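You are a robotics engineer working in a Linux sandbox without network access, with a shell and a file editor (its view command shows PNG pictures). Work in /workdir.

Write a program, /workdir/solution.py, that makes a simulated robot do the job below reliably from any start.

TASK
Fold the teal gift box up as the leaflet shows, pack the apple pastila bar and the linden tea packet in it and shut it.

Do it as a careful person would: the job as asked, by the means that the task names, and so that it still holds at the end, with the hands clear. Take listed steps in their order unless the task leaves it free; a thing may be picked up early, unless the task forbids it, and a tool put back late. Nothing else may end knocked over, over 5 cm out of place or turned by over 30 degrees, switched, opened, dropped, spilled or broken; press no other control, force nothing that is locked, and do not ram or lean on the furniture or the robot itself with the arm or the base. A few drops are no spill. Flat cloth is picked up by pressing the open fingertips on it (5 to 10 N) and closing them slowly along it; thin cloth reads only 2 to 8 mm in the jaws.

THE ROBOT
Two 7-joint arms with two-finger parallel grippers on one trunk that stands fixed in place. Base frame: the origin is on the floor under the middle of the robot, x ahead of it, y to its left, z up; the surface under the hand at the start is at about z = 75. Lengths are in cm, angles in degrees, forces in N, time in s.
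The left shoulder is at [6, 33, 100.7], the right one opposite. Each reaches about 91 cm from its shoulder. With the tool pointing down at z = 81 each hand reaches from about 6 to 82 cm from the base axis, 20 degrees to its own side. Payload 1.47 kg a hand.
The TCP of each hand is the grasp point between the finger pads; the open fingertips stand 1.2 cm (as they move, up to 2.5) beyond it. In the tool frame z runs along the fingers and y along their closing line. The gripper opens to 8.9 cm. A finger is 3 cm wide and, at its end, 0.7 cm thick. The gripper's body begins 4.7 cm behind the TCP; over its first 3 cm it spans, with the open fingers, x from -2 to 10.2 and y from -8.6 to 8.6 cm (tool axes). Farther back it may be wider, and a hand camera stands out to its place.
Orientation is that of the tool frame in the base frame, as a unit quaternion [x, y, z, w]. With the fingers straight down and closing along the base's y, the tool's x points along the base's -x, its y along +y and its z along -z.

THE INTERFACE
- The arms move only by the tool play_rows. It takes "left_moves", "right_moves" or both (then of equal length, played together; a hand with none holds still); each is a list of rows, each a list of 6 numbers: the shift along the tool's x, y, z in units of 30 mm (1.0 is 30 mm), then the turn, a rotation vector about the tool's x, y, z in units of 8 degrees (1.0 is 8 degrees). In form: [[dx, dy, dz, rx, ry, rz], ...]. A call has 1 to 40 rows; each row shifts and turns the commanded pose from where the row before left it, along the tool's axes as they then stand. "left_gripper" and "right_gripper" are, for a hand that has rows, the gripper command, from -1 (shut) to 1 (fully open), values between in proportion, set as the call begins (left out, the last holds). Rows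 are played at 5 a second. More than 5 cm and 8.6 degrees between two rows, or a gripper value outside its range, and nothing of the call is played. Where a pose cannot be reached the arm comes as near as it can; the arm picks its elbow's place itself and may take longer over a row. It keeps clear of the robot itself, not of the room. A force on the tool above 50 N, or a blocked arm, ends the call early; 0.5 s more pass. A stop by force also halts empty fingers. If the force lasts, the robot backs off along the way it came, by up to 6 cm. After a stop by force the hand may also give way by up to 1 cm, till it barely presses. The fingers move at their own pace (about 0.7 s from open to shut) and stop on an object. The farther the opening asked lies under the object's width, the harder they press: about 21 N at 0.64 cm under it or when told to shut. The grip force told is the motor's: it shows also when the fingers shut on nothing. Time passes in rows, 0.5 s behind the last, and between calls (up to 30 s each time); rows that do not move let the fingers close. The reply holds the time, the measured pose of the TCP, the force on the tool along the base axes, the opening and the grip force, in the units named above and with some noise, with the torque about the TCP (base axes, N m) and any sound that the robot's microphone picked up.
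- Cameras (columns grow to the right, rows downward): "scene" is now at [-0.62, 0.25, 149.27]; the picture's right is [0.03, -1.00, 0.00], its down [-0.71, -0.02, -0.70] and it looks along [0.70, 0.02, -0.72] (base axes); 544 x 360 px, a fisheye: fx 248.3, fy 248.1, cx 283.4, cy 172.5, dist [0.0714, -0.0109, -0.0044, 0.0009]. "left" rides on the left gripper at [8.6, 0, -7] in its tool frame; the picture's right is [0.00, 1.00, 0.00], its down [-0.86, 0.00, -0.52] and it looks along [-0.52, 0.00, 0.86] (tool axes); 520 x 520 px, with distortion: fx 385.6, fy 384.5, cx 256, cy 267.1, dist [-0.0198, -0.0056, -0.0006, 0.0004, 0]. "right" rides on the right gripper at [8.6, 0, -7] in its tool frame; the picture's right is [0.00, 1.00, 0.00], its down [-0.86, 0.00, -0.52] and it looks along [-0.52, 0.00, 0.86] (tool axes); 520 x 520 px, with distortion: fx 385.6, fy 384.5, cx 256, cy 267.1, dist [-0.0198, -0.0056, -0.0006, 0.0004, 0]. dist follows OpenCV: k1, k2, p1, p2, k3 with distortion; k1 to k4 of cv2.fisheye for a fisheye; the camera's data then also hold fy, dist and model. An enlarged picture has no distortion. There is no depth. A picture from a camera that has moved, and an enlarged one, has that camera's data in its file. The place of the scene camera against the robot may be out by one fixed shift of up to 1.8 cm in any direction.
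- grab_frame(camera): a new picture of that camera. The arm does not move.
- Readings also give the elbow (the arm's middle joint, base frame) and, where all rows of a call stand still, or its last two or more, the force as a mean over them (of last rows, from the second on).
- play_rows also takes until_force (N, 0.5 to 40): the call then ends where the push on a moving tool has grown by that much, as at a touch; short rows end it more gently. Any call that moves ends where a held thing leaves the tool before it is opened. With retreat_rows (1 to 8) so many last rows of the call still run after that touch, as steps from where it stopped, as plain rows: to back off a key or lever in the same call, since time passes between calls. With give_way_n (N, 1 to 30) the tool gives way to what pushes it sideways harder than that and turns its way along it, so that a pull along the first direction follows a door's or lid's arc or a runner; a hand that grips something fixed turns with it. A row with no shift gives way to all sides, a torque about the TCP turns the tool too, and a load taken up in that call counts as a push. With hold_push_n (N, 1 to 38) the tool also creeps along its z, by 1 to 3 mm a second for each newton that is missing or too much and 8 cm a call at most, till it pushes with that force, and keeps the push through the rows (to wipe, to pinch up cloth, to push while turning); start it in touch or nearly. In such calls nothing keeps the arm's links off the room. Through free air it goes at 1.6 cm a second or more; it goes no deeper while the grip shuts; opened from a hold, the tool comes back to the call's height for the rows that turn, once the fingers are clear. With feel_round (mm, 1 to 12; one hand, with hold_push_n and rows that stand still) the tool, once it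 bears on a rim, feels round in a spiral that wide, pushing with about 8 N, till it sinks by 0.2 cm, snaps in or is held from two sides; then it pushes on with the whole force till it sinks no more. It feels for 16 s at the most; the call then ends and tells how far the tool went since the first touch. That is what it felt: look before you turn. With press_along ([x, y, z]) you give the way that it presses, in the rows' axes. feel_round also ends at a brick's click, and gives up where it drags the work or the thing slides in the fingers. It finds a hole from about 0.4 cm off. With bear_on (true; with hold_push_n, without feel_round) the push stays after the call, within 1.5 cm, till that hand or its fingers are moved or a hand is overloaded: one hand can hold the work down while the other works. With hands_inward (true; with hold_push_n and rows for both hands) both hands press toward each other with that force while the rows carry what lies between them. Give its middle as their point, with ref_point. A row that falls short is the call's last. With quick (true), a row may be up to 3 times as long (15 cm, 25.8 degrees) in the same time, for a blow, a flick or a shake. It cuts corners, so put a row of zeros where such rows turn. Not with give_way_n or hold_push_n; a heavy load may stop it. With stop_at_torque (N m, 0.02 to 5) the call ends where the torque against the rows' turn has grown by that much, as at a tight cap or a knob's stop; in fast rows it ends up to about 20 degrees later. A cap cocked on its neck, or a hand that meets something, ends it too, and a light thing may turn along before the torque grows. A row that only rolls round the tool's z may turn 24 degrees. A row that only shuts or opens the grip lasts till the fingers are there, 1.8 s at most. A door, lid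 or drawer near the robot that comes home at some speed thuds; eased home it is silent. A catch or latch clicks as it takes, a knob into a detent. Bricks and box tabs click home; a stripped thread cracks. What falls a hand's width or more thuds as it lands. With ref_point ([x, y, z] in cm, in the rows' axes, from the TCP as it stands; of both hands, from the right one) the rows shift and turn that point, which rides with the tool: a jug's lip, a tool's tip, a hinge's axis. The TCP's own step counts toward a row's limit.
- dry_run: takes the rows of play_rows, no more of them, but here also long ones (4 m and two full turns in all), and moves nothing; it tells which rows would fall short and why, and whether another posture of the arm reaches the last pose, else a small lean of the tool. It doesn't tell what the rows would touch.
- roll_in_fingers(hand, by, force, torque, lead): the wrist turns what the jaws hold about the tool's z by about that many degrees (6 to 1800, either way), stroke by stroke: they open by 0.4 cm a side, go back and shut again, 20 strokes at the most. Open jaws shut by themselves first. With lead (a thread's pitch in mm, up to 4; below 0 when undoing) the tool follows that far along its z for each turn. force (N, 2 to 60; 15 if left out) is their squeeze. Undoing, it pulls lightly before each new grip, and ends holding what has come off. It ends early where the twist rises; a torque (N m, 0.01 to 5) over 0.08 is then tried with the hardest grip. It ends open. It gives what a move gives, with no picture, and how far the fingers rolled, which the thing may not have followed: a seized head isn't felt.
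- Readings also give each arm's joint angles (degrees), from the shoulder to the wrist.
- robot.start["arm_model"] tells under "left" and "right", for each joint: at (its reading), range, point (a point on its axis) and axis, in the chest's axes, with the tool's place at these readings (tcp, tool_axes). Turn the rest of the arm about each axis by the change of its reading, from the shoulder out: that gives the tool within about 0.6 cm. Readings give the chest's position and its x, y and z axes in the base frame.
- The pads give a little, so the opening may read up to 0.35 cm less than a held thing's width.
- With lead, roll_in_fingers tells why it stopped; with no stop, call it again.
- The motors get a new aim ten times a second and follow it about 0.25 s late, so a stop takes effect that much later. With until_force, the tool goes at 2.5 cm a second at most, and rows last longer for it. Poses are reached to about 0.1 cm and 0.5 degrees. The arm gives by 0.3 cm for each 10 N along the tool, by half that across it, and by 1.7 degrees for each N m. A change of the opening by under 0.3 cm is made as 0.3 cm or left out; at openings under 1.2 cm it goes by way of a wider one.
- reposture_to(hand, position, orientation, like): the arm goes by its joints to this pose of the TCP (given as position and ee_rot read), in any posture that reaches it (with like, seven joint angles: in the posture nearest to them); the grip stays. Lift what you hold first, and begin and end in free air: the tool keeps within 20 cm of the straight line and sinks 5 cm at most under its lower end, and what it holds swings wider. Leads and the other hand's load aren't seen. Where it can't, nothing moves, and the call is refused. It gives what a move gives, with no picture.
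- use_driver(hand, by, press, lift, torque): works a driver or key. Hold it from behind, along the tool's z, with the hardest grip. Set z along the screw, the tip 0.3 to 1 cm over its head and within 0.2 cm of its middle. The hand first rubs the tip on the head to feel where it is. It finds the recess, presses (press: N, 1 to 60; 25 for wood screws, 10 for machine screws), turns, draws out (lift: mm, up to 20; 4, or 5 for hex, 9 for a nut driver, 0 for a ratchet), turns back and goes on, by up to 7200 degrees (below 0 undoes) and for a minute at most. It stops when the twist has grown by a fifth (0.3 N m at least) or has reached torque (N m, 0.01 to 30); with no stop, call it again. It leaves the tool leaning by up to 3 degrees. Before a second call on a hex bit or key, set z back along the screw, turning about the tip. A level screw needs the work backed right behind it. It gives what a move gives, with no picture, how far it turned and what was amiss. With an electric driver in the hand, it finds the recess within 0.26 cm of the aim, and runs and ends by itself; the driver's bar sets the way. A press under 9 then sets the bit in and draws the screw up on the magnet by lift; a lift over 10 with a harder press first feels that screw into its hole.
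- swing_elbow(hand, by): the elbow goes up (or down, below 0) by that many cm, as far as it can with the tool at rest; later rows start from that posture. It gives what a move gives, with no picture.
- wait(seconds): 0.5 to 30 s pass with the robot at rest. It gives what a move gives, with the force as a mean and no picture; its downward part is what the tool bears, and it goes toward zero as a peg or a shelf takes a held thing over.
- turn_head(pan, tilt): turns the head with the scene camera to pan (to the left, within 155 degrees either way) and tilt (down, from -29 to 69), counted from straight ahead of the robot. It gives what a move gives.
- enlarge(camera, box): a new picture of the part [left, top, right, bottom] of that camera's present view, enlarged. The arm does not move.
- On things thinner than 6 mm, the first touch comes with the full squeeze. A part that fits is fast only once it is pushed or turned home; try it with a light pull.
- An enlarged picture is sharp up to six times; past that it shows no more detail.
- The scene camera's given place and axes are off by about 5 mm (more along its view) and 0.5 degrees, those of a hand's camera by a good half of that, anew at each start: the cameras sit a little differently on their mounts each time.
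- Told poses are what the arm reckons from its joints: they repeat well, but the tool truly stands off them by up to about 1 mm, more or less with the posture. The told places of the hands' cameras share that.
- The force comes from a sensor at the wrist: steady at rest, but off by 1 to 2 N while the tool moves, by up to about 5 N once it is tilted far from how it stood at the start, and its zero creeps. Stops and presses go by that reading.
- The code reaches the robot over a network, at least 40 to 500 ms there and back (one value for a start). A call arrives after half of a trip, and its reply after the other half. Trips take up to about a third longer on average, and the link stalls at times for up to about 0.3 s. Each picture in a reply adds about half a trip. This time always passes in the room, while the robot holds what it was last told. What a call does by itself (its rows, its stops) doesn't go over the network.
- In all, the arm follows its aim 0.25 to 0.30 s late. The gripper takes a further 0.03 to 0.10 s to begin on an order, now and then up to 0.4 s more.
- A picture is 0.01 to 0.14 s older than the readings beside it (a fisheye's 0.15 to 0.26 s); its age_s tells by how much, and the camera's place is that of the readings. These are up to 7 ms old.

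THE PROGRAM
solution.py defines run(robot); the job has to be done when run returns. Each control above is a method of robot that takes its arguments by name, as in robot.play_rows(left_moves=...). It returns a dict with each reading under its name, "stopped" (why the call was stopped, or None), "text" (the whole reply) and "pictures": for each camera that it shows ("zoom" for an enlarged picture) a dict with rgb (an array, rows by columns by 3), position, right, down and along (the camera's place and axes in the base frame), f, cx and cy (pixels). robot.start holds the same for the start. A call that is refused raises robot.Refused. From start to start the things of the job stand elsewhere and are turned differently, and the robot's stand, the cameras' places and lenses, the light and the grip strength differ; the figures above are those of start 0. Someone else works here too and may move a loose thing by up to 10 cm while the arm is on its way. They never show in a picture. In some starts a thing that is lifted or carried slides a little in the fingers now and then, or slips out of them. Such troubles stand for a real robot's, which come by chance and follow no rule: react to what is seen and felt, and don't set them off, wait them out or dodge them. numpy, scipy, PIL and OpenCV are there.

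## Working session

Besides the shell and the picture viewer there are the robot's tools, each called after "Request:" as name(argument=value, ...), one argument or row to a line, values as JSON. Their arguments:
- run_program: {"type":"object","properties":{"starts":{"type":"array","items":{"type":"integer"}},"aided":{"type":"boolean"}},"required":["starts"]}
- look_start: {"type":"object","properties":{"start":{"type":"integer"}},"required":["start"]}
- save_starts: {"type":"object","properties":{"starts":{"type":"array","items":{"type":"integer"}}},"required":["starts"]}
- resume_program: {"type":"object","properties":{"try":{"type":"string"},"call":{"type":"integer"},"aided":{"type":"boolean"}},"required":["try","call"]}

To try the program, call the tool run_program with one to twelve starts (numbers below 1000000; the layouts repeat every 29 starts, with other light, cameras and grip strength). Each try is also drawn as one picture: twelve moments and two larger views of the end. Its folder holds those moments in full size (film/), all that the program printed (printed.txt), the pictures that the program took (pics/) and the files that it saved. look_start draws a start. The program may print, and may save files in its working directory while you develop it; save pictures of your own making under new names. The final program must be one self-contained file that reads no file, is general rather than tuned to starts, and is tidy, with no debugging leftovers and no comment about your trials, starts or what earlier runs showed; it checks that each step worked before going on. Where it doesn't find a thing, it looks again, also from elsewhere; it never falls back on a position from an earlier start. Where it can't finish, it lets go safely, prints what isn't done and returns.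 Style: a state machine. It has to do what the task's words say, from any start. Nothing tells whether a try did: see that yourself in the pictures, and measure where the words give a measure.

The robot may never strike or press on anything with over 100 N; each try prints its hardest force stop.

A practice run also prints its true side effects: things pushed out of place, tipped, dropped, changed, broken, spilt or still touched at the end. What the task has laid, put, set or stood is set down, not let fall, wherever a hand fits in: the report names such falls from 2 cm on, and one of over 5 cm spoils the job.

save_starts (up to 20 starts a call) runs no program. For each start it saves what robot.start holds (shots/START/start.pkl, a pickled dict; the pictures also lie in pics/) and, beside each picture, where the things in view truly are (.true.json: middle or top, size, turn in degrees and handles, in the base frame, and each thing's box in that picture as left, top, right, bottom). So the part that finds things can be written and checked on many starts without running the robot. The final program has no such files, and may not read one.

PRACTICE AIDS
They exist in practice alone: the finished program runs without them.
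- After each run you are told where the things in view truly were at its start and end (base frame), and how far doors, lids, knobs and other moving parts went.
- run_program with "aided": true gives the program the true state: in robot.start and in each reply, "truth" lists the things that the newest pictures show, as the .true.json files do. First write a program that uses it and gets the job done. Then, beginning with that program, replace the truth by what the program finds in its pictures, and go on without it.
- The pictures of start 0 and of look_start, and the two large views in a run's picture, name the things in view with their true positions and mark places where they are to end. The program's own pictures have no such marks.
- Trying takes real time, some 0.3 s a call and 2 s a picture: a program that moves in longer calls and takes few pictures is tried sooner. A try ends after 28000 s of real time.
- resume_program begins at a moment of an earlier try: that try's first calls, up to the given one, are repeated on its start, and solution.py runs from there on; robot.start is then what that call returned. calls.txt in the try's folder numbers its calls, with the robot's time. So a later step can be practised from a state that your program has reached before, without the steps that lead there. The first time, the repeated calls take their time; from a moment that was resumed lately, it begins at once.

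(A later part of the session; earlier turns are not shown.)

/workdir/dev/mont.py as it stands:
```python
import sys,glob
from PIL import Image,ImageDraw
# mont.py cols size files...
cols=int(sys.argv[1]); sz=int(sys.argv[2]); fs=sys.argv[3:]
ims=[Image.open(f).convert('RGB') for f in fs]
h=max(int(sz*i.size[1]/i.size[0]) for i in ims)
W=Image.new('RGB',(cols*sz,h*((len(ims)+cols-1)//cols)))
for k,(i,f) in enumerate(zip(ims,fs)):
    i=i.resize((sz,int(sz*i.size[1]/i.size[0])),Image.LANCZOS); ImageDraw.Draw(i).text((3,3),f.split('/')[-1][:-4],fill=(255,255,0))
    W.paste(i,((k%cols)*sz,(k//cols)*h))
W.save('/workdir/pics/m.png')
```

Request:
run_program(
  starts=[20,21,22,23,24,25,26,27,28,1000],
  aided=false,
)

```text
start 20: the program ran to its end; ended at 756 s after 386 calls; force stops 0; side effects: gift pastila on the floor; gift tea on the floor; picture: runs/106_start20/film.png
truly, at the start (base frame, cm): teal gift box middle [53.0, -4.6, 75.1], turned -23.0 degrees; apple pastila bar middle [57.8, 32.5, 75.9], turned 8.0 degrees; teal gift box inside top [53.2, -4.2, 75.3], turned -23.0 degrees; linden tea packet middle [52.7, -27.6, 75.9], turned 111.0 degrees; scrap tray middle [53.5, 69.5, 76.4], turned -90.0 degrees; teal gift box front wall middle [49.7, -12.4, 75.1], turned to 0.0 degrees (shut 90.0, open 0.0); teal gift box left front ear middle [39.7, -8.0, 75.1], turned to -0.0 degrees (shut 90.0, open 0.0); teal gift box right front ear middle [59.7, -16.6, 75.1], turned to -0.0 degrees (shut 90.0, open 0.0); teal gift box left outer wall middle [42.0, 0.1, 75.1], turned to -0.0 degrees (shut 90.0, open 0.0); teal gift box left wall top middle [38.8, 1.5, 75.1], turned to -0.0 degrees (shut 90.0, open 0.0); teal gift box left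 inner wall middle [35.6, 2.8, 75.1], turned to -0.0 degrees (shut 90.0, open 0.0); teal gift box right outer wall middle [64.1, -9.3, 75.1], turned to -0.0 degrees (shut 90.0, open 0.0); teal gift box right wall top middle [67.3, -10.6, 75.1], turned to 0.0 degrees (shut 90.0, open 0.0); teal gift box back wall middle [56.4, 3.3, 75.1], turned to -0.0 degrees (shut 90.0, open 0.0); teal gift box left back ear middle [46.3, 7.4, 75.1], turned to 0.0 degrees (shut 90.0, open 0.0); teal gift box right inner wall middle [70.4, -12.0, 75.1], turned to 0.0 degrees (shut 90.0, open 0.0)
truly, at the end (base frame, cm): teal gift box middle [41.1, 20.0, 13.8], turned 84.0 degrees; apple pastila bar middle [43.3, 20.0, 2.5], turned 84.0 degrees; teal gift box inside top [41.5, 19.9, 13.8], turned 84.0 degrees; linden tea packet middle [37.0, 20.6, 1.2], turned 1.0 degrees; scrap tray middle [53.5, 69.5, 76.4], turned -90.0 degrees
truly, parts that move: teal gift box front wall turns from 90 (shut) to 0 (open) degrees: 0 at the start, 0 to 149.4 on the way, 89.5 at the end; teal gift box left front ear turns from 90 (shut) to 0 (open) degrees: -0 at the start, -31.5 to 155.5 on the way, 89.5 at the end; teal gift box right front ear turns from 90 (shut) to 0 (open) degrees: -0 at the start, -31.5 to 152.4 on the way, 89.5 at the end; teal gift box left outer wall turns from 90 (shut) to 0 (open) degrees: -0 at the start, -0 to 90.5 on the way, 89.6 at the end; teal gift box left wall top turns from 90 (shut) to 0 (open) degrees: -0 at the start, -0 to 98.9 on the way, 89.5 at the end; teal gift box left inner wall turns from 90 (shut) to 0 (open) degrees: -0 at the start, -0 to 109.9 on the way, 89.9 at the end; teal gift box right outer wall turns from 90 (shut) to 0 (open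) degrees: -0 at the start, -0 to 90.4 on the way, 89.6 at the end; teal gift box right wall top turns from 90 (shut) to 0 (open) degrees: 0 at the start, 0 to 98.9 on the way, 93 at the end
Trouble in shutting the lid: the box is not where it was left.
Trouble in creasing the lid's wings: the right hand, 0.0 cm open, does not hold the front wall.
Trouble in creasing the lid's wings: the right hand, 0.0 cm open, does not hold the front wall.
Trouble in creasing the lid's wings: the right hand, 0.0 cm open, does not hold the front wall.
Trouble in creasing the lid's wings: the box is not where it was left.
Not done: creasing the lid's wings, shutting the lid, pressing the lid home.

start 21: the program ran to its end; ended at 740 s after 347 calls; force stops 0; side effects: none; picture: runs/106_start21/film.png
truly, at the start (base frame, cm): teal gift box middle [43.7, -16.2, 75.1], turned -113.0 degrees; apple pastila bar middle [50.6, 25.5, 75.9], turned 107.0 degrees; teal gift box inside top [44.1, -16.3, 75.3], turned -113.0 degrees; linden tea packet middle [47.5, -40.9, 75.9], turned -151.0 degrees; teal gift box left front ear middle [40.3, -2.9, 75.1], turned to -0.0 degrees (shut 90.0, open 0.0); teal gift box right outer wall middle [39.0, -27.2, 75.1], turned to -0.0 degrees (shut 90.0, open 0.0); teal gift box left inner wall middle [51.2, 1.2, 75.1], turned to 0.0 degrees (shut 90.0, open 0.0); teal gift box left wall top middle [49.9, -1.9, 75.1], turned to 0.0 degrees (shut 90.0, open 0.0); teal gift box right wall top middle [37.6, -30.4, 75.1], turned to 0.0 degrees (shut 90.0, open 0.0); teal gift box left outer wall middle [48.5, -5.1, 75.1], turned to -0.0 degrees (shut 90.0, open 0.0); teal gift box right inner wall middle [36.3, -33.5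, 75.1], turned to 0.0 degrees (shut 90.0, open 0.0); teal gift box right front ear middle [31.7, -22.8, 75.1], turned to -0.0 degrees (shut 90.0, open 0.0); teal gift box right back ear middle [47.2, -29.5, 75.1], turned to 0.0 degrees (shut 90.0, open 0.0); teal gift box front wall middle [35.9, -12.8, 75.1], turned to 0.0 degrees (shut 90.0, open 0.0); teal gift box back wall middle [51.6, -19.5, 75.1], turned to -0.0 degrees (shut 90.0, open 0.0); teal gift box left back ear middle [55.8, -9.5, 75.1], turned to 0.0 degrees (shut 90.0, open 0.0)
truly, at the end (base frame, cm): teal gift box middle [51.9, -0.4, 75.1], turned 90.0 degrees; apple pastila bar middle [51.5, -0.3, 78.0], turned -90.0 degrees; teal gift box inside top [51.5, -0.4, 75.3], turned 90.0 degrees; linden tea packet middle [51.5, -0.3, 76.2], turned 179.0 degrees; scrap tray middle [48.5, 59.5, 76.4], turned -90.0 degrees
truly, parts that move: teal gift box left front ear turns from 90 (shut) to 0 (open) degrees: -0 at the start, -35.6 to 159 on the way, 89.5 at the end; teal gift box right outer wall turns from 90 (shut) to 0 (open) degrees: -0 at the start, -0 to 90.5 on the way, 89.6 at the end; teal gift box left inner wall turns from 90 (shut) to 0 (open) degrees: 0 at the start, 0 to 110 on the way, 86.3 at the end; teal gift box left wall top turns from 90 (shut) to 0 (open) degrees: 0 at the start, 0 to 99.1 on the way, 93 at the end; teal gift box right wall top turns from 90 (shut) to 0 (open) degrees: 0 at the start, 0 to 98.8 on the way, 89.9 at the end; teal gift box left outer wall turns from 90 (shut) to 0 (open) degrees: -0 at the start, -0 to 90.4 on the way, 89.6 at the end; teal gift box right inner wall turns from 90 (shut) to 0 (open) degrees: 0 at the start, 0 to 109.7 on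 the way, 89.5 at the end; teal gift box right front ear turns from 90 (shut) to 0 (open) degrees: -0 at the start, -35.6 to 157.4 on the way, 89.5 at the end
The box is folded, packed and shut.

start 22: the program ran to its end; ended at 844 s after 377 calls; force stops 0; side effects: none; picture: runs/106_start22/film.png
truly, at the start (base frame, cm): teal gift box middle [48.8, 3.6, 75.1], turned -112.0 degrees; apple pastila bar middle [49.1, 42.3, 75.9], turned -70.0 degrees; teal gift box inside top [49.2, 3.5, 75.3], turned -112.0 degrees; linden tea packet middle [50.4, -26.0, 75.9], turned -84.0 degrees; teal gift box right outer wall middle [44.3, -7.5, 75.1], turned to -0.0 degrees (shut 90.0, open 0.0); teal gift box right wall top middle [43.0, -10.7, 75.1], turned to 0.0 degrees (shut 90.0, open 0.0); teal gift box right inner wall middle [41.7, -13.9, 75.1], turned to 0.0 degrees (shut 90.0, open 0.0); teal gift box right back ear middle [52.5, -9.6, 75.1], turned to 0.0 degrees (shut 90.0, open 0.0); teal gift box right front ear middle [36.9, -3.3, 75.1], turned to -0.0 degrees (shut 90.0, open 0.0); teal gift box back wall middle [56.7, 0.4, 75.1], turned to -0.0 degrees (shut 90.0, open 0.0); teal gift box right lid wing middle [60.7, -12.1, 75.1], turned to 0.0 degrees (shut 90.0, open 0.0); teal gift box front wall middle [40.9, 6.8, 75.1], turned to 0.0 degrees (shut 90.0, open 0.0); teal gift box lid middle [64.5, -2.8, 75.1], turned to -0.0 degrees (shut 90.0, open 0.0); teal gift box left front ear middle [45.1, 16.8, 75.1], turned to -0.0 degrees (shut 90.0, open 0.0); teal gift box left back ear middle [60.7, 10.5, 75.1], turned to 0.0 degrees (shut 90.0, open 0.0); teal gift box left outer wall middle [53.3, 14.7, 75.1], turned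 to -0.0 degrees (shut 90.0, open 0.0)
truly, at the end (base frame, cm): teal gift box middle [51.8, -0.3, 75.1], turned 89.0 degrees; apple pastila bar middle [51.3, 0.0, 78.0], turned 89.0 degrees; teal gift box inside top [51.4, -0.2, 75.3], turned 89.0 degrees; linden tea packet middle [51.4, -0.2, 76.2], turned -1.0 degrees; scrap tray middle [48.5, 74.5, 76.4], turned -90.0 degrees
truly, parts that move: teal gift box right outer wall turns from 90 (shut) to 0 (open) degrees: -0 at the start, -0 to 90.5 on the way, 89.6 at the end; teal gift box right wall top turns from 90 (shut) to 0 (open) degrees: 0 at the start, 0 to 98.9 on the way, 89.5 at the end; teal gift box right inner wall turns from 90 (shut) to 0 (open) degrees: 0 at the start, 0 to 109.9 on the way, 89.9 at the end; teal gift box right back ear turns from 90 (shut) to 0 (open) degrees: 0 at the start, -12.6 to 153.5 on the way, 89.5 at the end; teal gift box right front ear turns from 90 (shut) to 0 (open) degrees: -0 at the start, -27.8 to 158.1 on the way, 89.5 at the end; teal gift box back wall turns from 90 (shut) to 0 (open) degrees: -0 at the start, -0.1 to 141 on the way, 91.2 at the end; teal gift box right lid wing turns from 90 (shut) to 0 (open) degrees: 0 at the start, -0.5 to 172 on the way, 103.3 at the end; teal gift box front wall turns from 90 (shut) to 0 (open) degrees: 0 at the start, 0 to 148.5 on the way, 89.2 at the end
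Trouble in making room round the box: the load slipped out of the fingers.
The box is folded, packed and shut.

start 23: the program ran to its end; ended at 735 s after 350 calls; force stops 0; side effects: none; picture: runs/106_start23/film.png
truly, at the start (base frame, cm): teal gift box middle [52.3, 1.0, 75.1], turned -97.0 degrees; apple pastila bar middle [55.5, 40.1, 75.9], turned -44.0 degrees; teal gift box inside top [52.7, 1.0, 75.3], turned -97.0 degrees; linden tea packet middle [56.5, -27.3, 75.9], turned 150.0 degrees; teal gift box left front ear middle [45.3, 12.9, 75.1], turned to -0.0 degrees (shut 90.0, open 0.0); teal gift box left wall top middle [54.2, 16.4, 75.1], turned to 0.0 degrees (shut 90.0, open 0.0); teal gift box left outer wall middle [53.8, 12.9, 75.1], turned to -0.0 degrees (shut 90.0, open 0.0); teal gift box left inner wall middle [54.7, 19.8, 75.1], turned to 0.0 degrees (shut 90.0, open 0.0); teal gift box front wall middle [43.8, 2.1, 75.1], turned to 0.0 degrees (shut 90.0, open 0.0); teal gift box left back ear middle [62.0, 10.7, 75.1], turned to 0.0 degrees (shut 90.0, open 0.0); teal gift box back wall middle [60.8, -0.1, 75.1], turned to -0.0 degrees (shut 90.0, open 0.0); teal gift box right front ear middle [42.6, -8.7, 75.1], turned to -0.0 degrees (shut 90.0, open 0.0); teal gift box left lid wing middle [70.4, 8.8, 75.1], turned to 0.0 degrees (shut 90.0, open 0.0); teal gift box right outer wall middle [50.8, -10.9, 75.1], turned to -0.0 degrees (shut 90.0, open 0.0); teal gift box lid middle [69.1, -1.1, 75.1], turned to -0.0 degrees (shut 90.0, open 0.0); teal gift box right back ear middle [59.2, -10.8, 75.1], turned to 0.0 degrees (shut 90.0, open 0.0)
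truly, at the end (base frame, cm): teal gift box middle [51.6, -0.2, 75.1], turned 87.0 degrees; apple pastila bar middle [51.2, -0.1, 78.0], turned 87.0 degrees; teal gift box inside top [51.2, -0.2, 75.3], turned 87.0 degrees; linden tea packet middle [51.1, -0.1, 76.2], turned 178.0 degrees; scrap tray middle [53.5, 74.5, 76.4], turned -90.0 degrees
truly, parts that move: teal gift box left front ear turns from 90 (shut) to 0 (open) degrees: -0 at the start, -34 to 155.4 on the way, 89.5 at the end; teal gift box left wall top turns from 90 (shut) to 0 (open) degrees: 0 at the start, 0 to 99.1 on the way, 93.1 at the end; teal gift box left outer wall turns from 90 (shut) to 0 (open) degrees: -0 at the start, -0 to 90.4 on the way, 89.6 at the end; teal gift box left inner wall turns from 90 (shut) to 0 (open) degrees: 0 at the start, 0 to 110.4 on the way, 86.2 at the end; teal gift box front wall turns from 90 (shut) to 0 (open) degrees: 0 at the start, 0 to 150 on the way, 89.2 at the end; teal gift box left back ear turns from 90 (shut) to 0 (open) degrees: 0 at the start, -13.8 to 154.3 on the way, 89.5 at the end; teal gift box back wall turns from 90 (shut) to 0 (open) degrees: -0 at the start, -0.2 to 141.6 on the way, 91.2 at the end; teal gift box right front ear turns from 90 (shut) to 0 (open) degrees: -0 at the start, -34 to 152.9 on the way, 89.5 at the end
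The box is folded, packed and shut.

start 24: the program ran to its end; ended at 688 s after 334 calls; force stops 0; side effects: none; picture: runs/106_start24/film.png
truly, at the start (base frame, cm): teal gift box middle [58.4, 3.8, 75.1], turned -105.0 degrees; apple pastila bar middle [60.2, 31.3, 75.9], turned 162.0 degrees; teal gift box inside top [58.8, 3.7, 75.3], turned -105.0 degrees; linden tea packet middle [61.9, -28.8, 75.9], turned -40.0 degrees; teal gift box right inner wall middle [53.6, -14.5, 75.1], turned to 0.0 degrees (shut 90.0, open 0.0); teal gift box right front ear middle [47.5, -4.6, 75.1], turned to -0.0 degrees (shut 90.0, open 0.0); teal gift box right wall top middle [54.5, -11.2, 75.1], turned to 0.0 degrees (shut 90.0, open 0.0); teal gift box right outer wall middle [55.3, -7.8, 75.1], turned to -0.0 degrees (shut 90.0, open 0.0); teal gift box right back ear middle [63.8, -8.9, 75.1], turned to 0.0 degrees (shut 90.0, open 0.0); teal gift box front wall middle [50.2, 6.0, 75.1], turned to 0.0 degrees (shut 90.0, open 0.0); scrap tray middle [58.5, 69.5, 76.4], turned -90.0 degrees; teal gift box back wall middle [66.7, 1.6, 75.1], turned to -0.0 degrees (shut 90.0, open 0.0); teal gift box right lid wing middle [72.3, -10.2, 75.1], turned to 0.0 degrees (shut 90.0, open 0.0); teal gift box left front ear middle [53.1, 16.4, 75.1], turned to -0.0 degrees (shut 90.0, open 0.0); teal gift box lid middle [74.8, -0.6, 75.1], turned to -0.0 degrees (shut 90.0, open 0.0); teal gift box left outer wall middle [61.5, 15.4, 75.1], turned to -0.0 degrees (shut 90.0, open 0.0)
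truly, at the end (base frame, cm): teal gift box middle [50.5, -0.2, 75.1], turned 88.0 degrees; apple pastila bar middle [50.2, -0.1, 78.0], turned -93.0 degrees; teal gift box inside top [50.1, -0.2, 75.3], turned 88.0 degrees; linden tea packet middle [50.4, -0.1, 76.2], turned -3.0 degrees; scrap tray middle [58.5, 69.5, 76.4], turned -90.0 degrees
truly, parts that move: teal gift box right inner wall turns from 90 (shut) to 0 (open) degrees: 0 at the start, 0 to 109.5 on the way, 86.3 at the end; teal gift box right front ear turns from 90 (shut) to 0 (open) degrees: -0 at the start, -32.1 to 154.3 on the way, 89.5 at the end; teal gift box right wall top turns from 90 (shut) to 0 (open) degrees: 0 at the start, 0 to 98.9 on the way, 93.1 at the end; teal gift box right outer wall turns from 90 (shut) to 0 (open) degrees: -0 at the start, -0 to 90.4 on the way, 89.6 at the end; teal gift box right back ear turns from 90 (shut) to 0 (open) degrees: 0 at the start, -22.2 to 154.9 on the way, 89.5 at the end; teal gift box front wall turns from 90 (shut) to 0 (open) degrees: 0 at the start, 0 to 149.6 on the way, 89.2 at the end; teal gift box back wall turns from 90 (shut) to 0 (open) degrees: -0 at the start, -0.1 to 144.4 on the way, 91.2 at the end; teal gift box right lid wing turns from 90 (shut) to 0 (open) degrees: 0 at the start, 0 to 172 on the way, 103.3 at the end
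The box is folded, packed and shut.

start 25: the program ran to its end; ended at 834 s after 361 calls; force stops 0; side effects: none; picture: runs/106_start25/film.png
truly, at the start (base frame, cm): teal gift box middle [63.1, -16.8, 75.1], turned -6.0 degrees; apple pastila bar middle [60.9, 22.5, 75.9], turned 92.0 degrees; teal gift box inside top [63.2, -16.5, 75.3], turned -6.0 degrees; linden tea packet middle [63.8, -40.4, 75.9], turned -109.0 degrees; teal gift box left lid wing middle [55.1, 1.1, 75.1], turned to 0.0 degrees (shut 90.0, open 0.0); teal gift box left back ear middle [53.3, -7.3, 75.1], turned to 0.0 degrees (shut 90.0, open 0.0); teal gift box tuck flap middle [66.0, 8.0, 75.1], turned to -0.0 degrees (shut 90.0, open 0.0); teal gift box lid middle [65.0, 0.0, 75.1], turned to -0.0 degrees (shut 90.0, open 0.0); teal gift box left front ear middle [51.4, -24.0, 75.1], turned to -0.0 degrees (shut 90.0, open 0.0); teal gift box left inner wall middle [44.3, -14.7, 75.1], turned to 0.0 degrees (shut 90.0, open 0.0); teal gift box left wall top middle [47.7, -15.1, 75.1], turned to 0.0 degrees (shut 90.0, open 0.0); teal gift box back wall middle [64.1, -8.3, 75.1], turned to -0.0 degrees (shut 90.0, open 0.0); teal gift box left outer wall middle [51.2, -15.5, 75.1], turned to -0.0 degrees (shut 90.0, open 0.0); teal gift box front wall middle [62.2, -25.3, 75.1], turned to 0.0 degrees (shut 90.0, open 0.0); teal gift box right lid wing middle [75.0, -1.1, 75.1], turned to 0.0 degrees (shut 90.0, open 0.0)
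truly, at the end (base frame, cm): teal gift box middle [52.2, -0.1, 75.1], turned 89.0 degrees; apple pastila bar middle [51.9, 0.1, 78.0], turned -90.0 degrees; teal gift box inside top [51.8, -0.1, 75.3], turned 89.0 degrees; linden tea packet middle [51.9, 0.0, 76.2], turned -180.0 degrees; scrap tray middle [58.5, 59.5, 76.4], turned -90.0 degrees
truly, parts that move: teal gift box left lid wing turns from 90 (shut) to 0 (open) degrees: 0 at the start, 0 to 172 on the way, 103.3 at the end; teal gift box left back ear turns from 90 (shut) to 0 (open) degrees: 0 at the start, -24 to 154.3 on the way, 89.5 at the end; teal gift box tuck flap turns from 90 (shut) to 0 (open) degrees: -0 at the start, -0.1 to 115.2 on the way, 88.3 at the end; teal gift box lid turns from 90 (shut) to 0 (open) degrees: -0 at the start, -61.7 to 91.3 on the way, 91.3 at the end; teal gift box left front ear turns from 90 (shut) to 0 (open) degrees: -0 at the start, -33 to 156.1 on the way, 89.5 at the end; teal gift box left inner wall turns from 90 (shut) to 0 (open) degrees: 0 at the start, 0 to 109.8 on the way, 86.3 at the end; teal gift box left wall top turns from 90 (shut) to 0 (open) degrees: 0 at the start, 0 to 98.9 on the way, 93.1 at the end; teal gift box back wall turns from 90 (shut) to 0 (open) degrees: -0 at the start, -0.2 to 145.1 on the way, 91.2 at the end
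The box is folded, packed and shut.

start 26: the program ran to its end; ended at 728 s after 360 calls; force stops 0; side effects: none; picture: runs/106_start26/film.png
truly, at the start (base frame, cm): teal gift box middle [48.4, -5.1, 75.1], turned -108.0 degrees; apple pastila bar middle [58.6, 26.3, 75.9], turned -166.0 degrees; teal gift box inside top [48.8, -5.2, 75.3], turned -108.0 degrees; linden tea packet middle [54.9, -33.8, 75.9], turned 45.0 degrees; teal gift box right wall top middle [43.7, -19.9, 75.1], turned to 0.0 degrees (shut 90.0, open 0.0); teal gift box right inner wall middle [42.7, -23.2, 75.1], turned to 0.0 degrees (shut 90.0, open 0.0); teal gift box right outer wall middle [44.8, -16.6, 75.1], turned to -0.0 degrees (shut 90.0, open 0.0); teal gift box right front ear middle [37.1, -13.0, 75.1], turned to -0.0 degrees (shut 90.0, open 0.0); teal gift box right back ear middle [53.1, -18.0, 75.1], turned to 0.0 degrees (shut 90.0, open 0.0); teal gift box front wall middle [40.3, -2.6, 75.1], turned to 0.0 degrees (shut 90.0, open 0.0); teal gift box back wall middle [56.6, -7.7, 75.1], turned to -0.0 degrees (shut 90.0, open 0.0); teal gift box right lid wing middle [61.6, -19.8, 75.1], turned to 0.0 degrees (shut 90.0, open 0.0); teal gift box left front ear middle [43.6, 7.8, 75.1], turned to -0.0 degrees (shut 90.0, open 0.0); teal gift box lid middle [64.6, -10.2, 75.1], turned to -0.0 degrees (shut 90.0, open 0.0); teal gift box left wall top middle [53.1, 9.6, 75.1], turned to 0.0 degrees (shut 90.0, open 0.0); teal gift box left inner wall middle [54.1, 12.9, 75.1], turned to 0.0 degrees (shut 90.0, open 0.0)
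truly, at the end (base frame, cm): teal gift box middle [51.0, -0.4, 75.1], turned 91.0 degrees; apple pastila bar middle [50.8, -0.4, 78.0], turned -88.0 degrees; teal gift box inside top [50.6, -0.4, 75.3], turned 91.0 degrees; linden tea packet middle [50.8, -0.5, 76.2], turned 2.0 degrees; scrap tray middle [53.5, 64.5, 76.4], turned -90.0 degrees
truly, parts that move: teal gift box right wall top turns from 90 (shut) to 0 (open) degrees: 0 at the start, 0 to 98.5 on the way, 93.1 at the end; teal gift box right inner wall turns from 90 (shut) to 0 (open) degrees: 0 at the start, 0 to 109.7 on the way, 86.2 at the end; teal gift box right outer wall turns from 90 (shut) to 0 (open) degrees: -0 at the start, -0 to 90.4 on the way, 89.6 at the end; teal gift box right front ear turns from 90 (shut) to 0 (open) degrees: -0 at the start, -32.1 to 149.5 on the way, 89.5 at the end; teal gift box right back ear turns from 90 (shut) to 0 (open) degrees: 0 at the start, -10.9 to 159.2 on the way, 89.5 at the end; teal gift box front wall turns from 90 (shut) to 0 (open) degrees: 0 at the start, 0 to 149.6 on the way, 89.2 at the end; teal gift box back wall turns from 90 (shut) to 0 (open) degrees: -0 at the start, -0.2 to 140.2 on the way, 91.2 at the end; teal gift box right lid wing turns from 90 (shut) to 0 (open) degrees: 0 at the start, 0 to 172 on the way, 103.1 at the end
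Trouble in packing the tea and the bar: the right hand does not hold the linden tea packet.
The box is folded, packed and shut.

start 27: the program ran to its end; ended at 586 s after 300 calls; force stops 0; side effects: none; picture: runs/106_start27/film.png
truly, at the start (base frame, cm): teal gift box middle [53.0, -8.0, 75.1], turned -76.0 degrees; apple pastila bar middle [63.1, 27.8, 75.9], turned 127.0 degrees; teal gift box inside top [53.3, -7.9, 75.3], turned -76.0 degrees; linden tea packet middle [58.9, -42.9, 75.9], turned 94.0 degrees; teal gift box left inner wall middle [48.5, 10.4, 75.1], turned to 0.0 degrees (shut 90.0, open 0.0); teal gift box right front ear middle [47.3, -20.5, 75.1], turned to -0.0 degrees (shut 90.0, open 0.0); teal gift box left wall top middle [49.3, 7.1, 75.1], turned to 0.0 degrees (shut 90.0, open 0.0); teal gift box left outer wall middle [50.1, 3.7, 75.1], turned to -0.0 degrees (shut 90.0, open 0.0); teal gift box left front ear middle [42.2, 0.6, 75.1], turned to -0.0 degrees (shut 90.0, open 0.0); teal gift box front wall middle [44.7, -10.0, 75.1], turned to 0.0 degrees (shut 90.0, open 0.0); teal gift box right outer wall middle [55.8, -19.7, 75.1], turned to -0.0 degrees (shut 90.0, open 0.0); teal gift box left back ear middle [58.6, 4.5, 75.1], turned to 0.0 degrees (shut 90.0, open 0.0); teal gift box right wall top middle [56.6, -23.1, 75.1], turned to 0.0 degrees (shut 90.0, open 0.0); teal gift box right inner wall middle [57.4, -26.4, 75.1], turned to 0.0 degrees (shut 90.0, open 0.0); teal gift box left lid wing middle [67.1, 5.7, 75.1], turned to 0.0 degrees (shut 90.0, open 0.0); teal gift box right back ear middle [63.7, -16.6, 75.1], turned to 0.0 degrees (shut 90.0, open 0.0)
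truly, at the end (base frame, cm): teal gift box middle [50.0, 1.5, 75.1], turned 91.0 degrees; apple pastila bar middle [63.1, 27.8, 75.9], turned 127.0 degrees; teal gift box inside top [49.6, 1.5, 75.3], turned 91.0 degrees; linden tea packet middle [58.9, -42.9, 75.9], turned 94.0 degrees; scrap tray middle [58.5, 59.5, 76.4], turned -90.0 degrees; teal gift box right lid wing middle [40.1, 11.4, 85.4], turned to 0.4 degrees (shut 90.0, open 0.0); teal gift box right inner wall middle [49.8, 20.4, 75.2], turned to 0.0 degrees (shut 90.0, open 0.0); teal gift box left lid wing middle [40.3, -8.7, 85.4], turned to 0.0 degrees (shut 90.0, open 0.0); teal gift box right wall top middle [49.8, 16.9, 75.2], turned to 0.1 degrees (shut 90.0, open 0.0)
truly, parts that move: teal gift box left inner wall turns from 90 (shut) to 0 (open) degrees: 0 at the start, 0 to 64.1 on the way, 36.5 at the end; teal gift box right front ear turns from 90 (shut) to 0 (open) degrees: -0 at the start, -34.1 to 153.7 on the way, 87.2 at the end; teal gift box left wall top turns from 90 (shut) to 0 (open) degrees: 0 at the start, 0 to 99.1 on the way, 57.2 at the end; teal gift box left outer wall turns from 90 (shut) to 0 (open) degrees: -0 at the start, -0.1 to 90.4 on the way, 51.7 at the end; teal gift box left front ear turns from 90 (shut) to 0 (open) degrees: -0 at the start, -34.1 to 153.3 on the way, 87.5 at the end; teal gift box front wall turns from 90 (shut) to 0 (open) degrees: 0 at the start, 0 to 150 on the way, 89.5 at the end; teal gift box right outer wall turns from 90 (shut) to 0 (open) degrees: -0 at the start, -0 to 7.7 on the way, 0.6 at the end; teal gift box left back ear turns from 90 (shut) to 0 (open) degrees: 0 at the start, -22.2 to 152.3 on the way, 87.4 at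 the end
Trouble in raising the front wall: the front wall's edge does not come up.
Trouble in rolling the side walls over into their slots: the right hand, 4.5 cm open, does not hold the folded side wall.
Trouble in rolling the side walls over into their slots: the box is not to be seen.
Trouble in rolling the side walls over into their slots: the box is not to be seen.
Trouble in rolling the side walls over into their slots: the box is not to be seen.
Trouble in rolling the side walls over into their slots: the box is not to be seen.
Not done: rolling the side walls over into their slots, packing the tea and the bar, creasing the lid's wings, shutting the lid, pressing the lid home.

start 28: the program ran to its end; ended at 673 s after 334 calls; force stops 0; side effects: none; picture: runs/106_start28/film.png
truly, at the start (base frame, cm): teal gift box middle [58.9, -0.2, 75.1], turned -104.0 degrees; apple pastila bar middle [67.5, 35.2, 75.9], turned -166.0 degrees; teal gift box inside top [59.3, -0.3, 75.3], turned -104.0 degrees; linden tea packet middle [63.0, -25.9, 75.9], turned -98.0 degrees; scrap tray middle [63.5, 74.5, 76.4], turned -90.0 degrees
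truly, at the end (base frame, cm): teal gift box middle [56.7, 0.3, 75.1], turned 89.0 degrees; apple pastila bar middle [56.9, 0.4, 78.0], turned -92.0 degrees; teal gift box inside top [56.3, 0.3, 75.3], turned 89.0 degrees; linden tea packet middle [56.5, 0.5, 76.2], turned 179.0 degrees
truly, parts that move: teal gift box right inner wall turns from 90 (shut) to 0 (open) degrees: 0 at the start, 0 to 107.5 on the way, 90.1 at the end; teal gift box right back ear turns from 90 (shut) to 0 (open) degrees: 0 at the start, -13.8 to 155.4 on the way, 89.5 at the end; teal gift box right outer wall turns from 90 (shut) to 0 (open) degrees: -0 at the start, -0 to 90.5 on the way, 89.6 at the end; teal gift box right wall top turns from 90 (shut) to 0 (open) degrees: 0 at the start, 0 to 98.6 on the way, 89.3 at the end; teal gift box right lid wing turns from 90 (shut) to 0 (open) degrees: 0 at the start, -0.6 to 172 on the way, 103.2 at the end; teal gift box back wall turns from 90 (shut) to 0 (open) degrees: -0 at the start, -0.1 to 141.6 on the way, 91.2 at the end; teal gift box right front ear turns from 90 (shut) to 0 (open) degrees: -0 at the start, -34.8 to 154.4 on the way, 89.5 at the end; teal gift box lid turns from 90 (shut) to 0 (open) degrees: -0 at the start, -56 to 91.3 on the way, 91.3 at the end
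The box is folded, packed and shut.

start 1000: the program ran to its end; ended at 701 s after 346 calls; force stops 0; side effects: none; picture: runs/106_start1000/film.png
truly, at the start (base frame, cm): teal gift box middle [58.0, 11.0, 75.1], turned -96.0 degrees; apple pastila bar middle [63.8, 38.0, 75.9], turned -162.0 degrees; teal gift box inside top [58.4, 10.9, 75.3], turned -96.0 degrees; linden tea packet middle [59.1, -27.7, 75.9], turned -98.0 degrees; teal gift box left front ear middle [50.7, 22.6, 75.1], turned to -0.0 degrees (shut 90.0, open 0.0); teal gift box front wall middle [49.5, 11.8, 75.1], turned to 0.0 degrees (shut 90.0, open 0.0); teal gift box left outer wall middle [59.2, 22.9, 75.1], turned to -0.0 degrees (shut 90.0, open 0.0); teal gift box left wall top middle [59.5, 26.4, 75.1], turned to 0.0 degrees (shut 90.0, open 0.0); teal gift box left inner wall middle [59.9, 29.8, 75.1], turned to 0.0 degrees (shut 90.0, open 0.0); teal gift box right front ear middle [48.5, 1.0, 75.1], turned to -0.0 degrees (shut 90.0, open 0.0); teal gift box left back ear middle [67.4, 20.9, 75.1], turned to 0.0 degrees (shut 90.0, open 0.0); teal gift box right outer wall middle [56.8, -1.0, 75.1], turned to -0.0 degrees (shut 90.0, open 0.0); teal gift box back wall middle [66.5, 10.1, 75.1], turned to -0.0 degrees (shut 90.0, open 0.0); teal gift box right wall top middle [56.4, -4.4, 75.1], turned to 0.0 degrees (shut 90.0, open 0.0)
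truly, at the end (base frame, cm): teal gift box middle [51.2, -0.3, 75.1], turned 88.0 degrees; apple pastila bar middle [50.9, -0.3, 78.0], turned -92.0 degrees; teal gift box inside top [50.8, -0.3, 75.3], turned 88.0 degrees; linden tea packet middle [51.0, -0.2, 76.2], turned 178.0 degrees; scrap tray middle [58.5, 74.5, 76.4], turned -90.0 degrees
truly, parts that move: teal gift box left front ear turns from 90 (shut) to 0 (open) degrees: -0 at the start, -34.4 to 154 on the way, 89.5 at the end; teal gift box front wall turns from 90 (shut) to 0 (open) degrees: 0 at the start, 0 to 150.1 on the way, 89.2 at the end; teal gift box left outer wall turns from 90 (shut) to 0 (open) degrees: -0 at the start, -0 to 90.4 on the way, 89.6 at the end; teal gift box left wall top turns from 90 (shut) to 0 (open) degrees: 0 at the start, 0 to 99.1 on the way, 93.2 at the end; teal gift box left inner wall turns from 90 (shut) to 0 (open) degrees: 0 at the start, 0 to 110 on the way, 86.1 at the end; teal gift box right front ear turns from 90 (shut) to 0 (open) degrees: -0 at the start, -34.4 to 153.5 on the way, 89.5 at the end; teal gift box left back ear turns from 90 (shut) to 0 (open) degrees: 0 at the start, -11 to 157.5 on the way, 89.5 at the end; teal gift box right outer wall turns from 90 (shut) to 0 (open) degrees: -0 at the start, -0 to 90.5 on the way, 89.6 at the end
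The box is folded, packed and shut.
```

View /workdir/runs/106_start20/film.png

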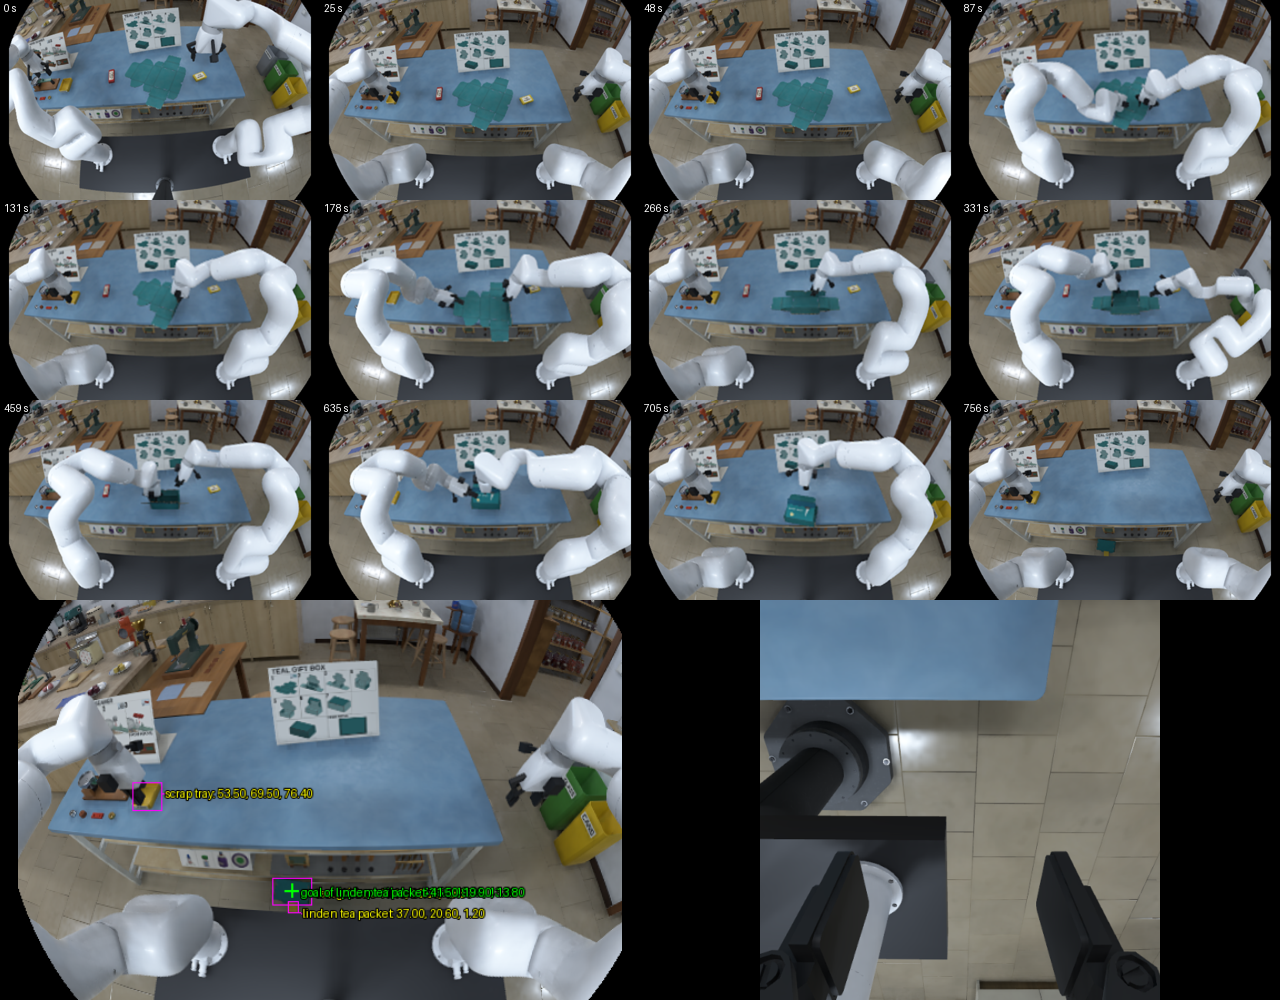

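```bash
cd /workdir; sed -n 300,390p runs/106_start20/calls.txt | awk '{printf "%s %s %s; ",$1,$2,substr($4,1,4)}'; echo; ls runs/106_start20/pics | grep png | tail -32 | tr '\n' ' '
```

```text
300 589.0 play; 301 590.0 play; 302 590.0 enla; 303 593.5 play; 304 595.3 play; 305 599.3 play; 306 601.5 play; 307 603.2 play; 308 604.6 play; 309 607.0 play; 310 608.4 play; 311 611.9 play; 312 613.5 play; 313 614.7 play; 314 617.3 play; 315 619.9 play; 316 619.9 enla; 317 622.2 play; 318 624.8 play; 319 626.8 play; 320 631.4 play; 321 633.7 play; 322 635.1 play; 323 636.9 play; 324 639.5 play; 325 640.6 play; 326 643.2 play; 327 645.8 play; 328 647.6 play; 329 648.8 play; 330 650.1 play; 331 655.9 play; 332 658.3 play; 333 660.7 play; 334 661.6 play; 335 662.4 play; 336 664.3 play; 337 667.9 play; 338 668.0 enla; 339 668.6 enla; 340 669.8 enla; 341 673.9 play; 342 674.0 enla; 343 678.6 play; 344 680.4 play; 345 681.8 play; 346 683.4 play; 347 684.7 play; 348 687.9 play; 349 688.0 enla; 350 691.5 enla; 351 695.5 play; 352 695.6 enla; 353 700.1 play; 354 701.9 play; 355 703.3 play; 356 704.9 play; 357 706.2 play; 358 709.6 play; 359 709.6 enla; 360 714.6 turn; 361 715.6 wait; 362 715.7 grab; 363 716.2 enla; 364 716.3 enla; 365 718.2 enla; 366 721.5 play; 367 721.6 enla; 368 725.4 play; 369 727.2 play; 370 728.6 play; 371 730.2 play; 372 731.5 play; 373 734.8 play; 374 734.9 enla; 375 739.4 turn; 376 740.4 wait; 377 740.5 grab; 378 740.9 enla; 379 741.0 enla; 380 743.0 enla; 381 747.3 play; 382 747.4 enla; 383 749.4 play; 384 750.9 play; 385 751.9 play; 386 755.9 play; 
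299_zoom.png 300_zoom.png 302_left.png 308_zoom.png 311_left.png 313_zoom.png 319_left.png 322_zoom.png 323_zoom.png 325_zoom.png 329_zoom.png 344_zoom.png 359_zoom.png 382_zoom.png 383_zoom.png 385_zoom.png 387_zoom.png 394_zoom.png 395_zoom.png 397_zoom.png 405_zoom.png 408_scene.png 409_zoom.png 410_zoom.png 411_zoom.png 413_zoom.png 420_zoom.png 423_scene.png 424_zoom.png 425_zoom.png 426_zoom.png 428_zoom.png 
```

```bash
cd /workdir; P=runs/106_start20/pics; python3 dev/mont.py 4 390 $P/344_zoom.png $P/359_zoom.png $P/382_zoom.png $P/385_zoom.png $P/387_zoom.png $P/394_zoom.png $P/397_zoom.png $P/405_zoom.png $P/411_zoom.png $P/413_zoom.png $P/420_zoom.png $P/426_zoom.png
```

```text
(no output)
```

View /workdir/pics/m.png

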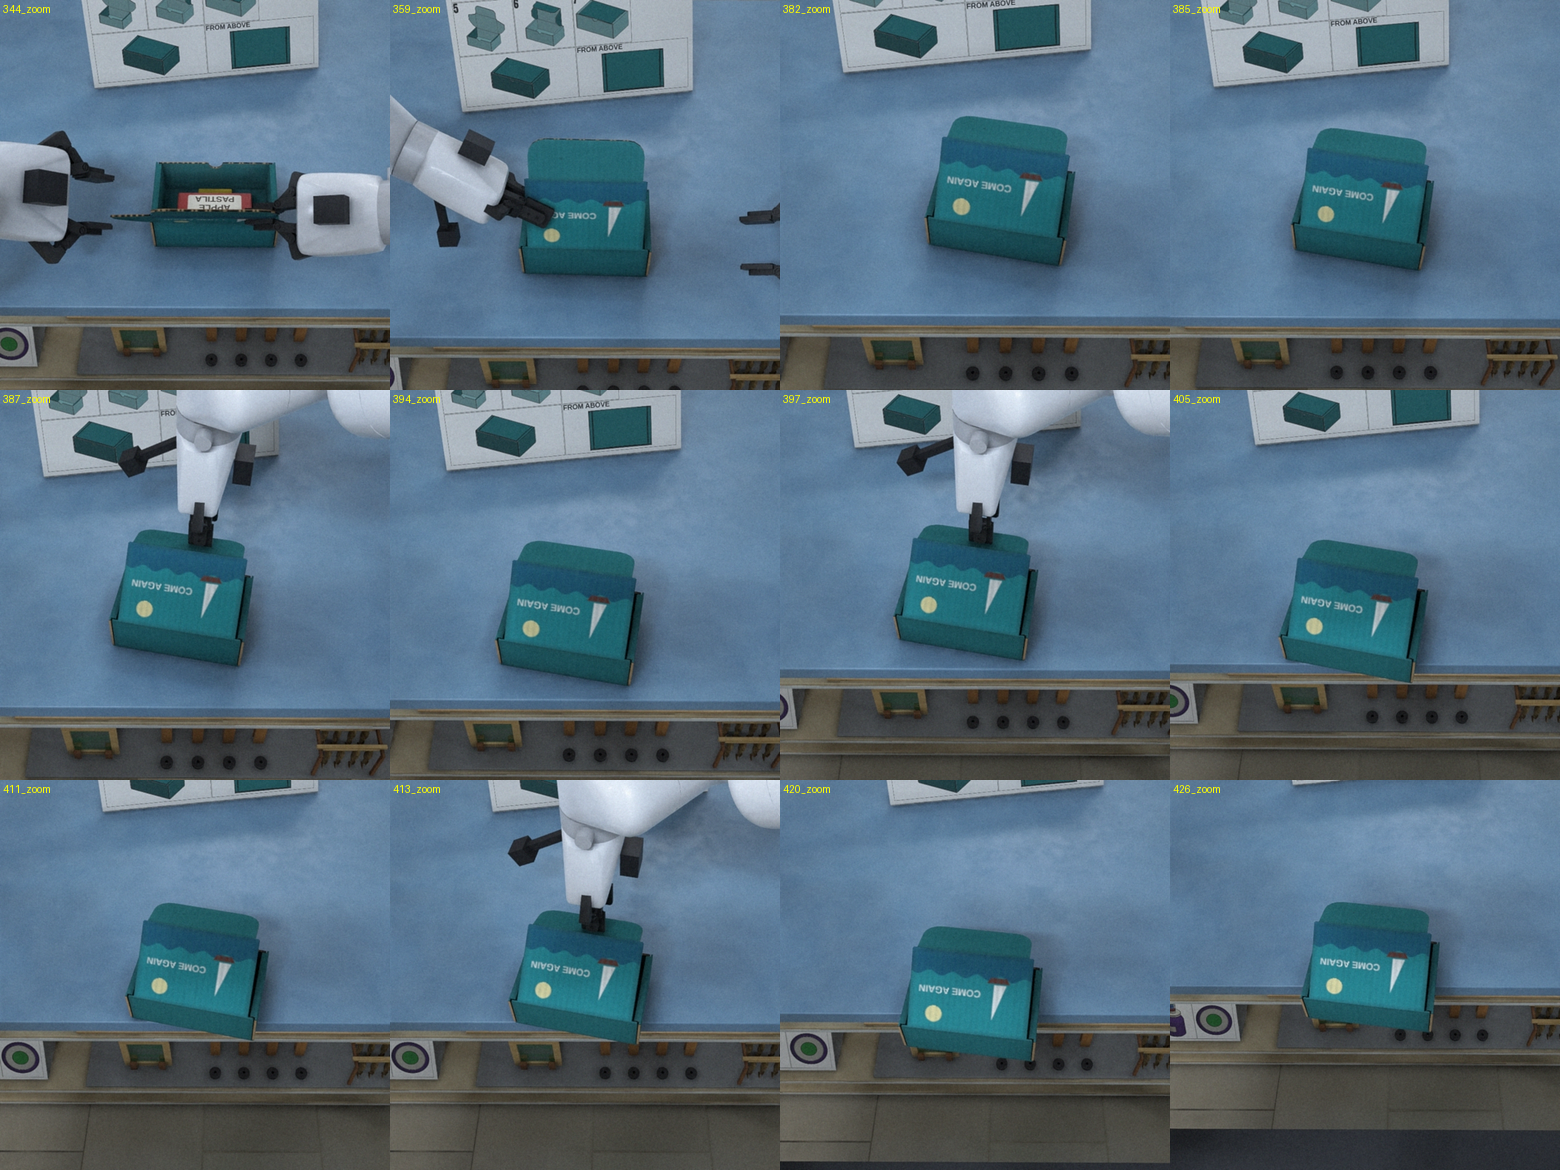

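```bash
cd /workdir; ls -la runs/106_start20 | head; cat runs/106_start20/pics/382_zoom.json | head -c 600; echo; sed -n 180,300p runs/106_start27/calls.txt | awk '{printf "%s %s %s; ",$1,$2,substr($4,1,4)}'; echo; ls runs/106_start27/pics | grep png | tr '\n' ' '
```

```text
total 1548
drwxr-xr-x   4 agent agent    4096 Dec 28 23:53 .
drwxr-xr-x 155 agent agent    4096 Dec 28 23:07 ..
-rw-r--r--   1 agent agent    8173 Jan  1  1970 calls.txt
drwxr-xr-x   2 agent agent    4096 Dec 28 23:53 film
-rw-r--r--   1 agent agent 1471850 Jan  1  1970 film.png
drwxr-xr-x   2 agent agent    4096 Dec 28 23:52 pics
-rw-r--r--   1 agent agent     499 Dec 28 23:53 printed.txt
-rw-r--r--   1 agent agent   79623 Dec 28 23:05 solution.py
{"position": [-1.38, -0.0, 148.24], "right": [-0.001, -1.0, 0.0], "down": [-0.7887, 0.0008, -0.6148], "along": [0.6148, -0.0007, -0.7887], "f": 908.8, "cx": 275.4, "cy": 257.7, "age_s": 0.213}
180 354.5 play; 181 354.6 enla; 182 358.2 play; 183 360.1 play; 184 361.1 play; 185 361.2 enla; 186 362.4 play; 187 365.7 play; 188 367.8 play; 189 371.4 play; 190 375.0 wait; 191 377.6 play; 192 379.0 play; 193 381.1 play; 194 385.3 play; 195 388.9 wait; 196 392.4 play; 197 393.6 play; 198 395.7 play; 199 397.3 play; 200 397.4 enla; 201 399.4 play; 202 402.6 play; 203 402.7 enla; 204 406.3 play; 205 408.0 play; 206 408.1 enla; 207 409.8 play; 208 411.4 play; 209 413.5 play; 210 414.6 play; 211 418.1 play; 212 420.9 play; 213 423.7 play; 214 425.2 play; 215 427.3 play; 216 432.5 play; 217 433.6 play; 218 434.6 play; 219 435.6 play; 220 436.7 play; 221 437.8 play; 222 438.8 play; 223 442.9 play; 224 445.1 play; 225 446.8 play; 226 448.7 play; 227 450.5 play; 228 452.2 play; 229 454.0 play; 230 455.7 play; 231 456.9 play; 232 459.8 play; 233 462.2 play; 234 463.9 play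; 235 465.6 play; 236 468.5 play; 237 468.6 enla; 238 475.1 turn; 239 476.2 wait; 240 476.3 grab; 241 476.8 enla; 242 477.1 enla; 243 483.5 turn; 244 484.6 wait; 245 484.8 grab; 246 485.3 enla; 247 485.5 enla; 248 492.5 turn; 249 493.7 wait; 250 493.8 grab; 251 494.3 enla; 252 494.5 enla; 253 499.9 enla; 254 506.4 turn; 255 507.5 wait; 256 507.6 grab; 257 508.1 enla; 258 508.3 enla; 259 515.1 turn; 260 516.2 wait; 261 516.3 grab; 262 516.8 enla; 263 517.0 enla; 264 523.4 turn; 265 524.5 wait; 266 524.6 grab; 267 525.1 enla; 268 525.4 enla; 269 530.5 enla; 270 537.0 turn; 271 538.2 wait; 272 538.3 grab; 273 538.8 enla; 274 539.0 enla; 275 545.1 turn; 276 546.2 wait; 277 546.4 grab; 278 546.8 enla; 279 547.1 enla; 280 553.8 turn; 281 554.9 wait; 282 555.0 grab; 283 555.5 enla; 284 555.8 enla; 285 560.9 enla; 286 566.8 turn; 287 568.0 wait; 288 568.1 grab; 289 568.6 enla; 290 568.9 enla; 291 575.1 turn; 292 576.2 wait; 293 576.4 grab; 294 576.9 enla; 295 577.2 enla; 296 583.6 turn; 297 584.8 wait; 298 584.9 grab; 299 585.3 enla; 300 585.6 enla; 
000_left.png 000_right.png 000_scene.png 005_scene.png 006_zoom.png 007_zoom.png 009_right.png 012_right.png 014_right.png 017_zoom.png 018_scene.png 019_zoom.png 020_zoom.png 021_scene.png 022_zoom.png 023_scene.png 024_zoom.png 026_zoom.png 030_zoom.png 046_zoom.png 061_zoom.png 077_zoom.png 089_zoom.png 090_zoom.png 091_scene.png 092_zoom.png 093_scene.png 094_zoom.png 096_zoom.png 100_zoom.png 121_zoom.png 132_zoom.png 134_zoom.png 142_zoom.png 144_zoom.png 149_zoom.png 152_zoom.png 166_zoom.png 179_zoom.png 182_zoom.png 185_zoom.png 192_zoom.png 194_zoom.png 198_zoom.png 215_zoom.png 218_zoom.png 222_zoom.png 239_zoom.png 242_zoom.png 245_zoom.png 279_zoom.png 282_scene.png 283_zoom.png 284_zoom.png 287_scene.png 288_zoom.png 289_zoom.png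 292_scene.png 293_zoom.png 294_zoom.png 295_zoom.png 298_scene.png 299_zoom.png 300_zoom.png 303_scene.png 304_zoom.png 305_zoom.png 308_scene.png 309_zoom.png 310_zoom.png 311_zoom.png 314_scene.png 315_zoom.png 316_zoom.png 319_scene.png 320_zoom.png 321_zoom.png 324_scene.png 325_zoom.png 326_zoom.png 327_zoom.png 330_scene.png 331_zoom.png 332_zoom.png 335_scene.png 336_zoom.png 337_zoom.png 340_scene.png 341_zoom.png 342_zoom.png 
```

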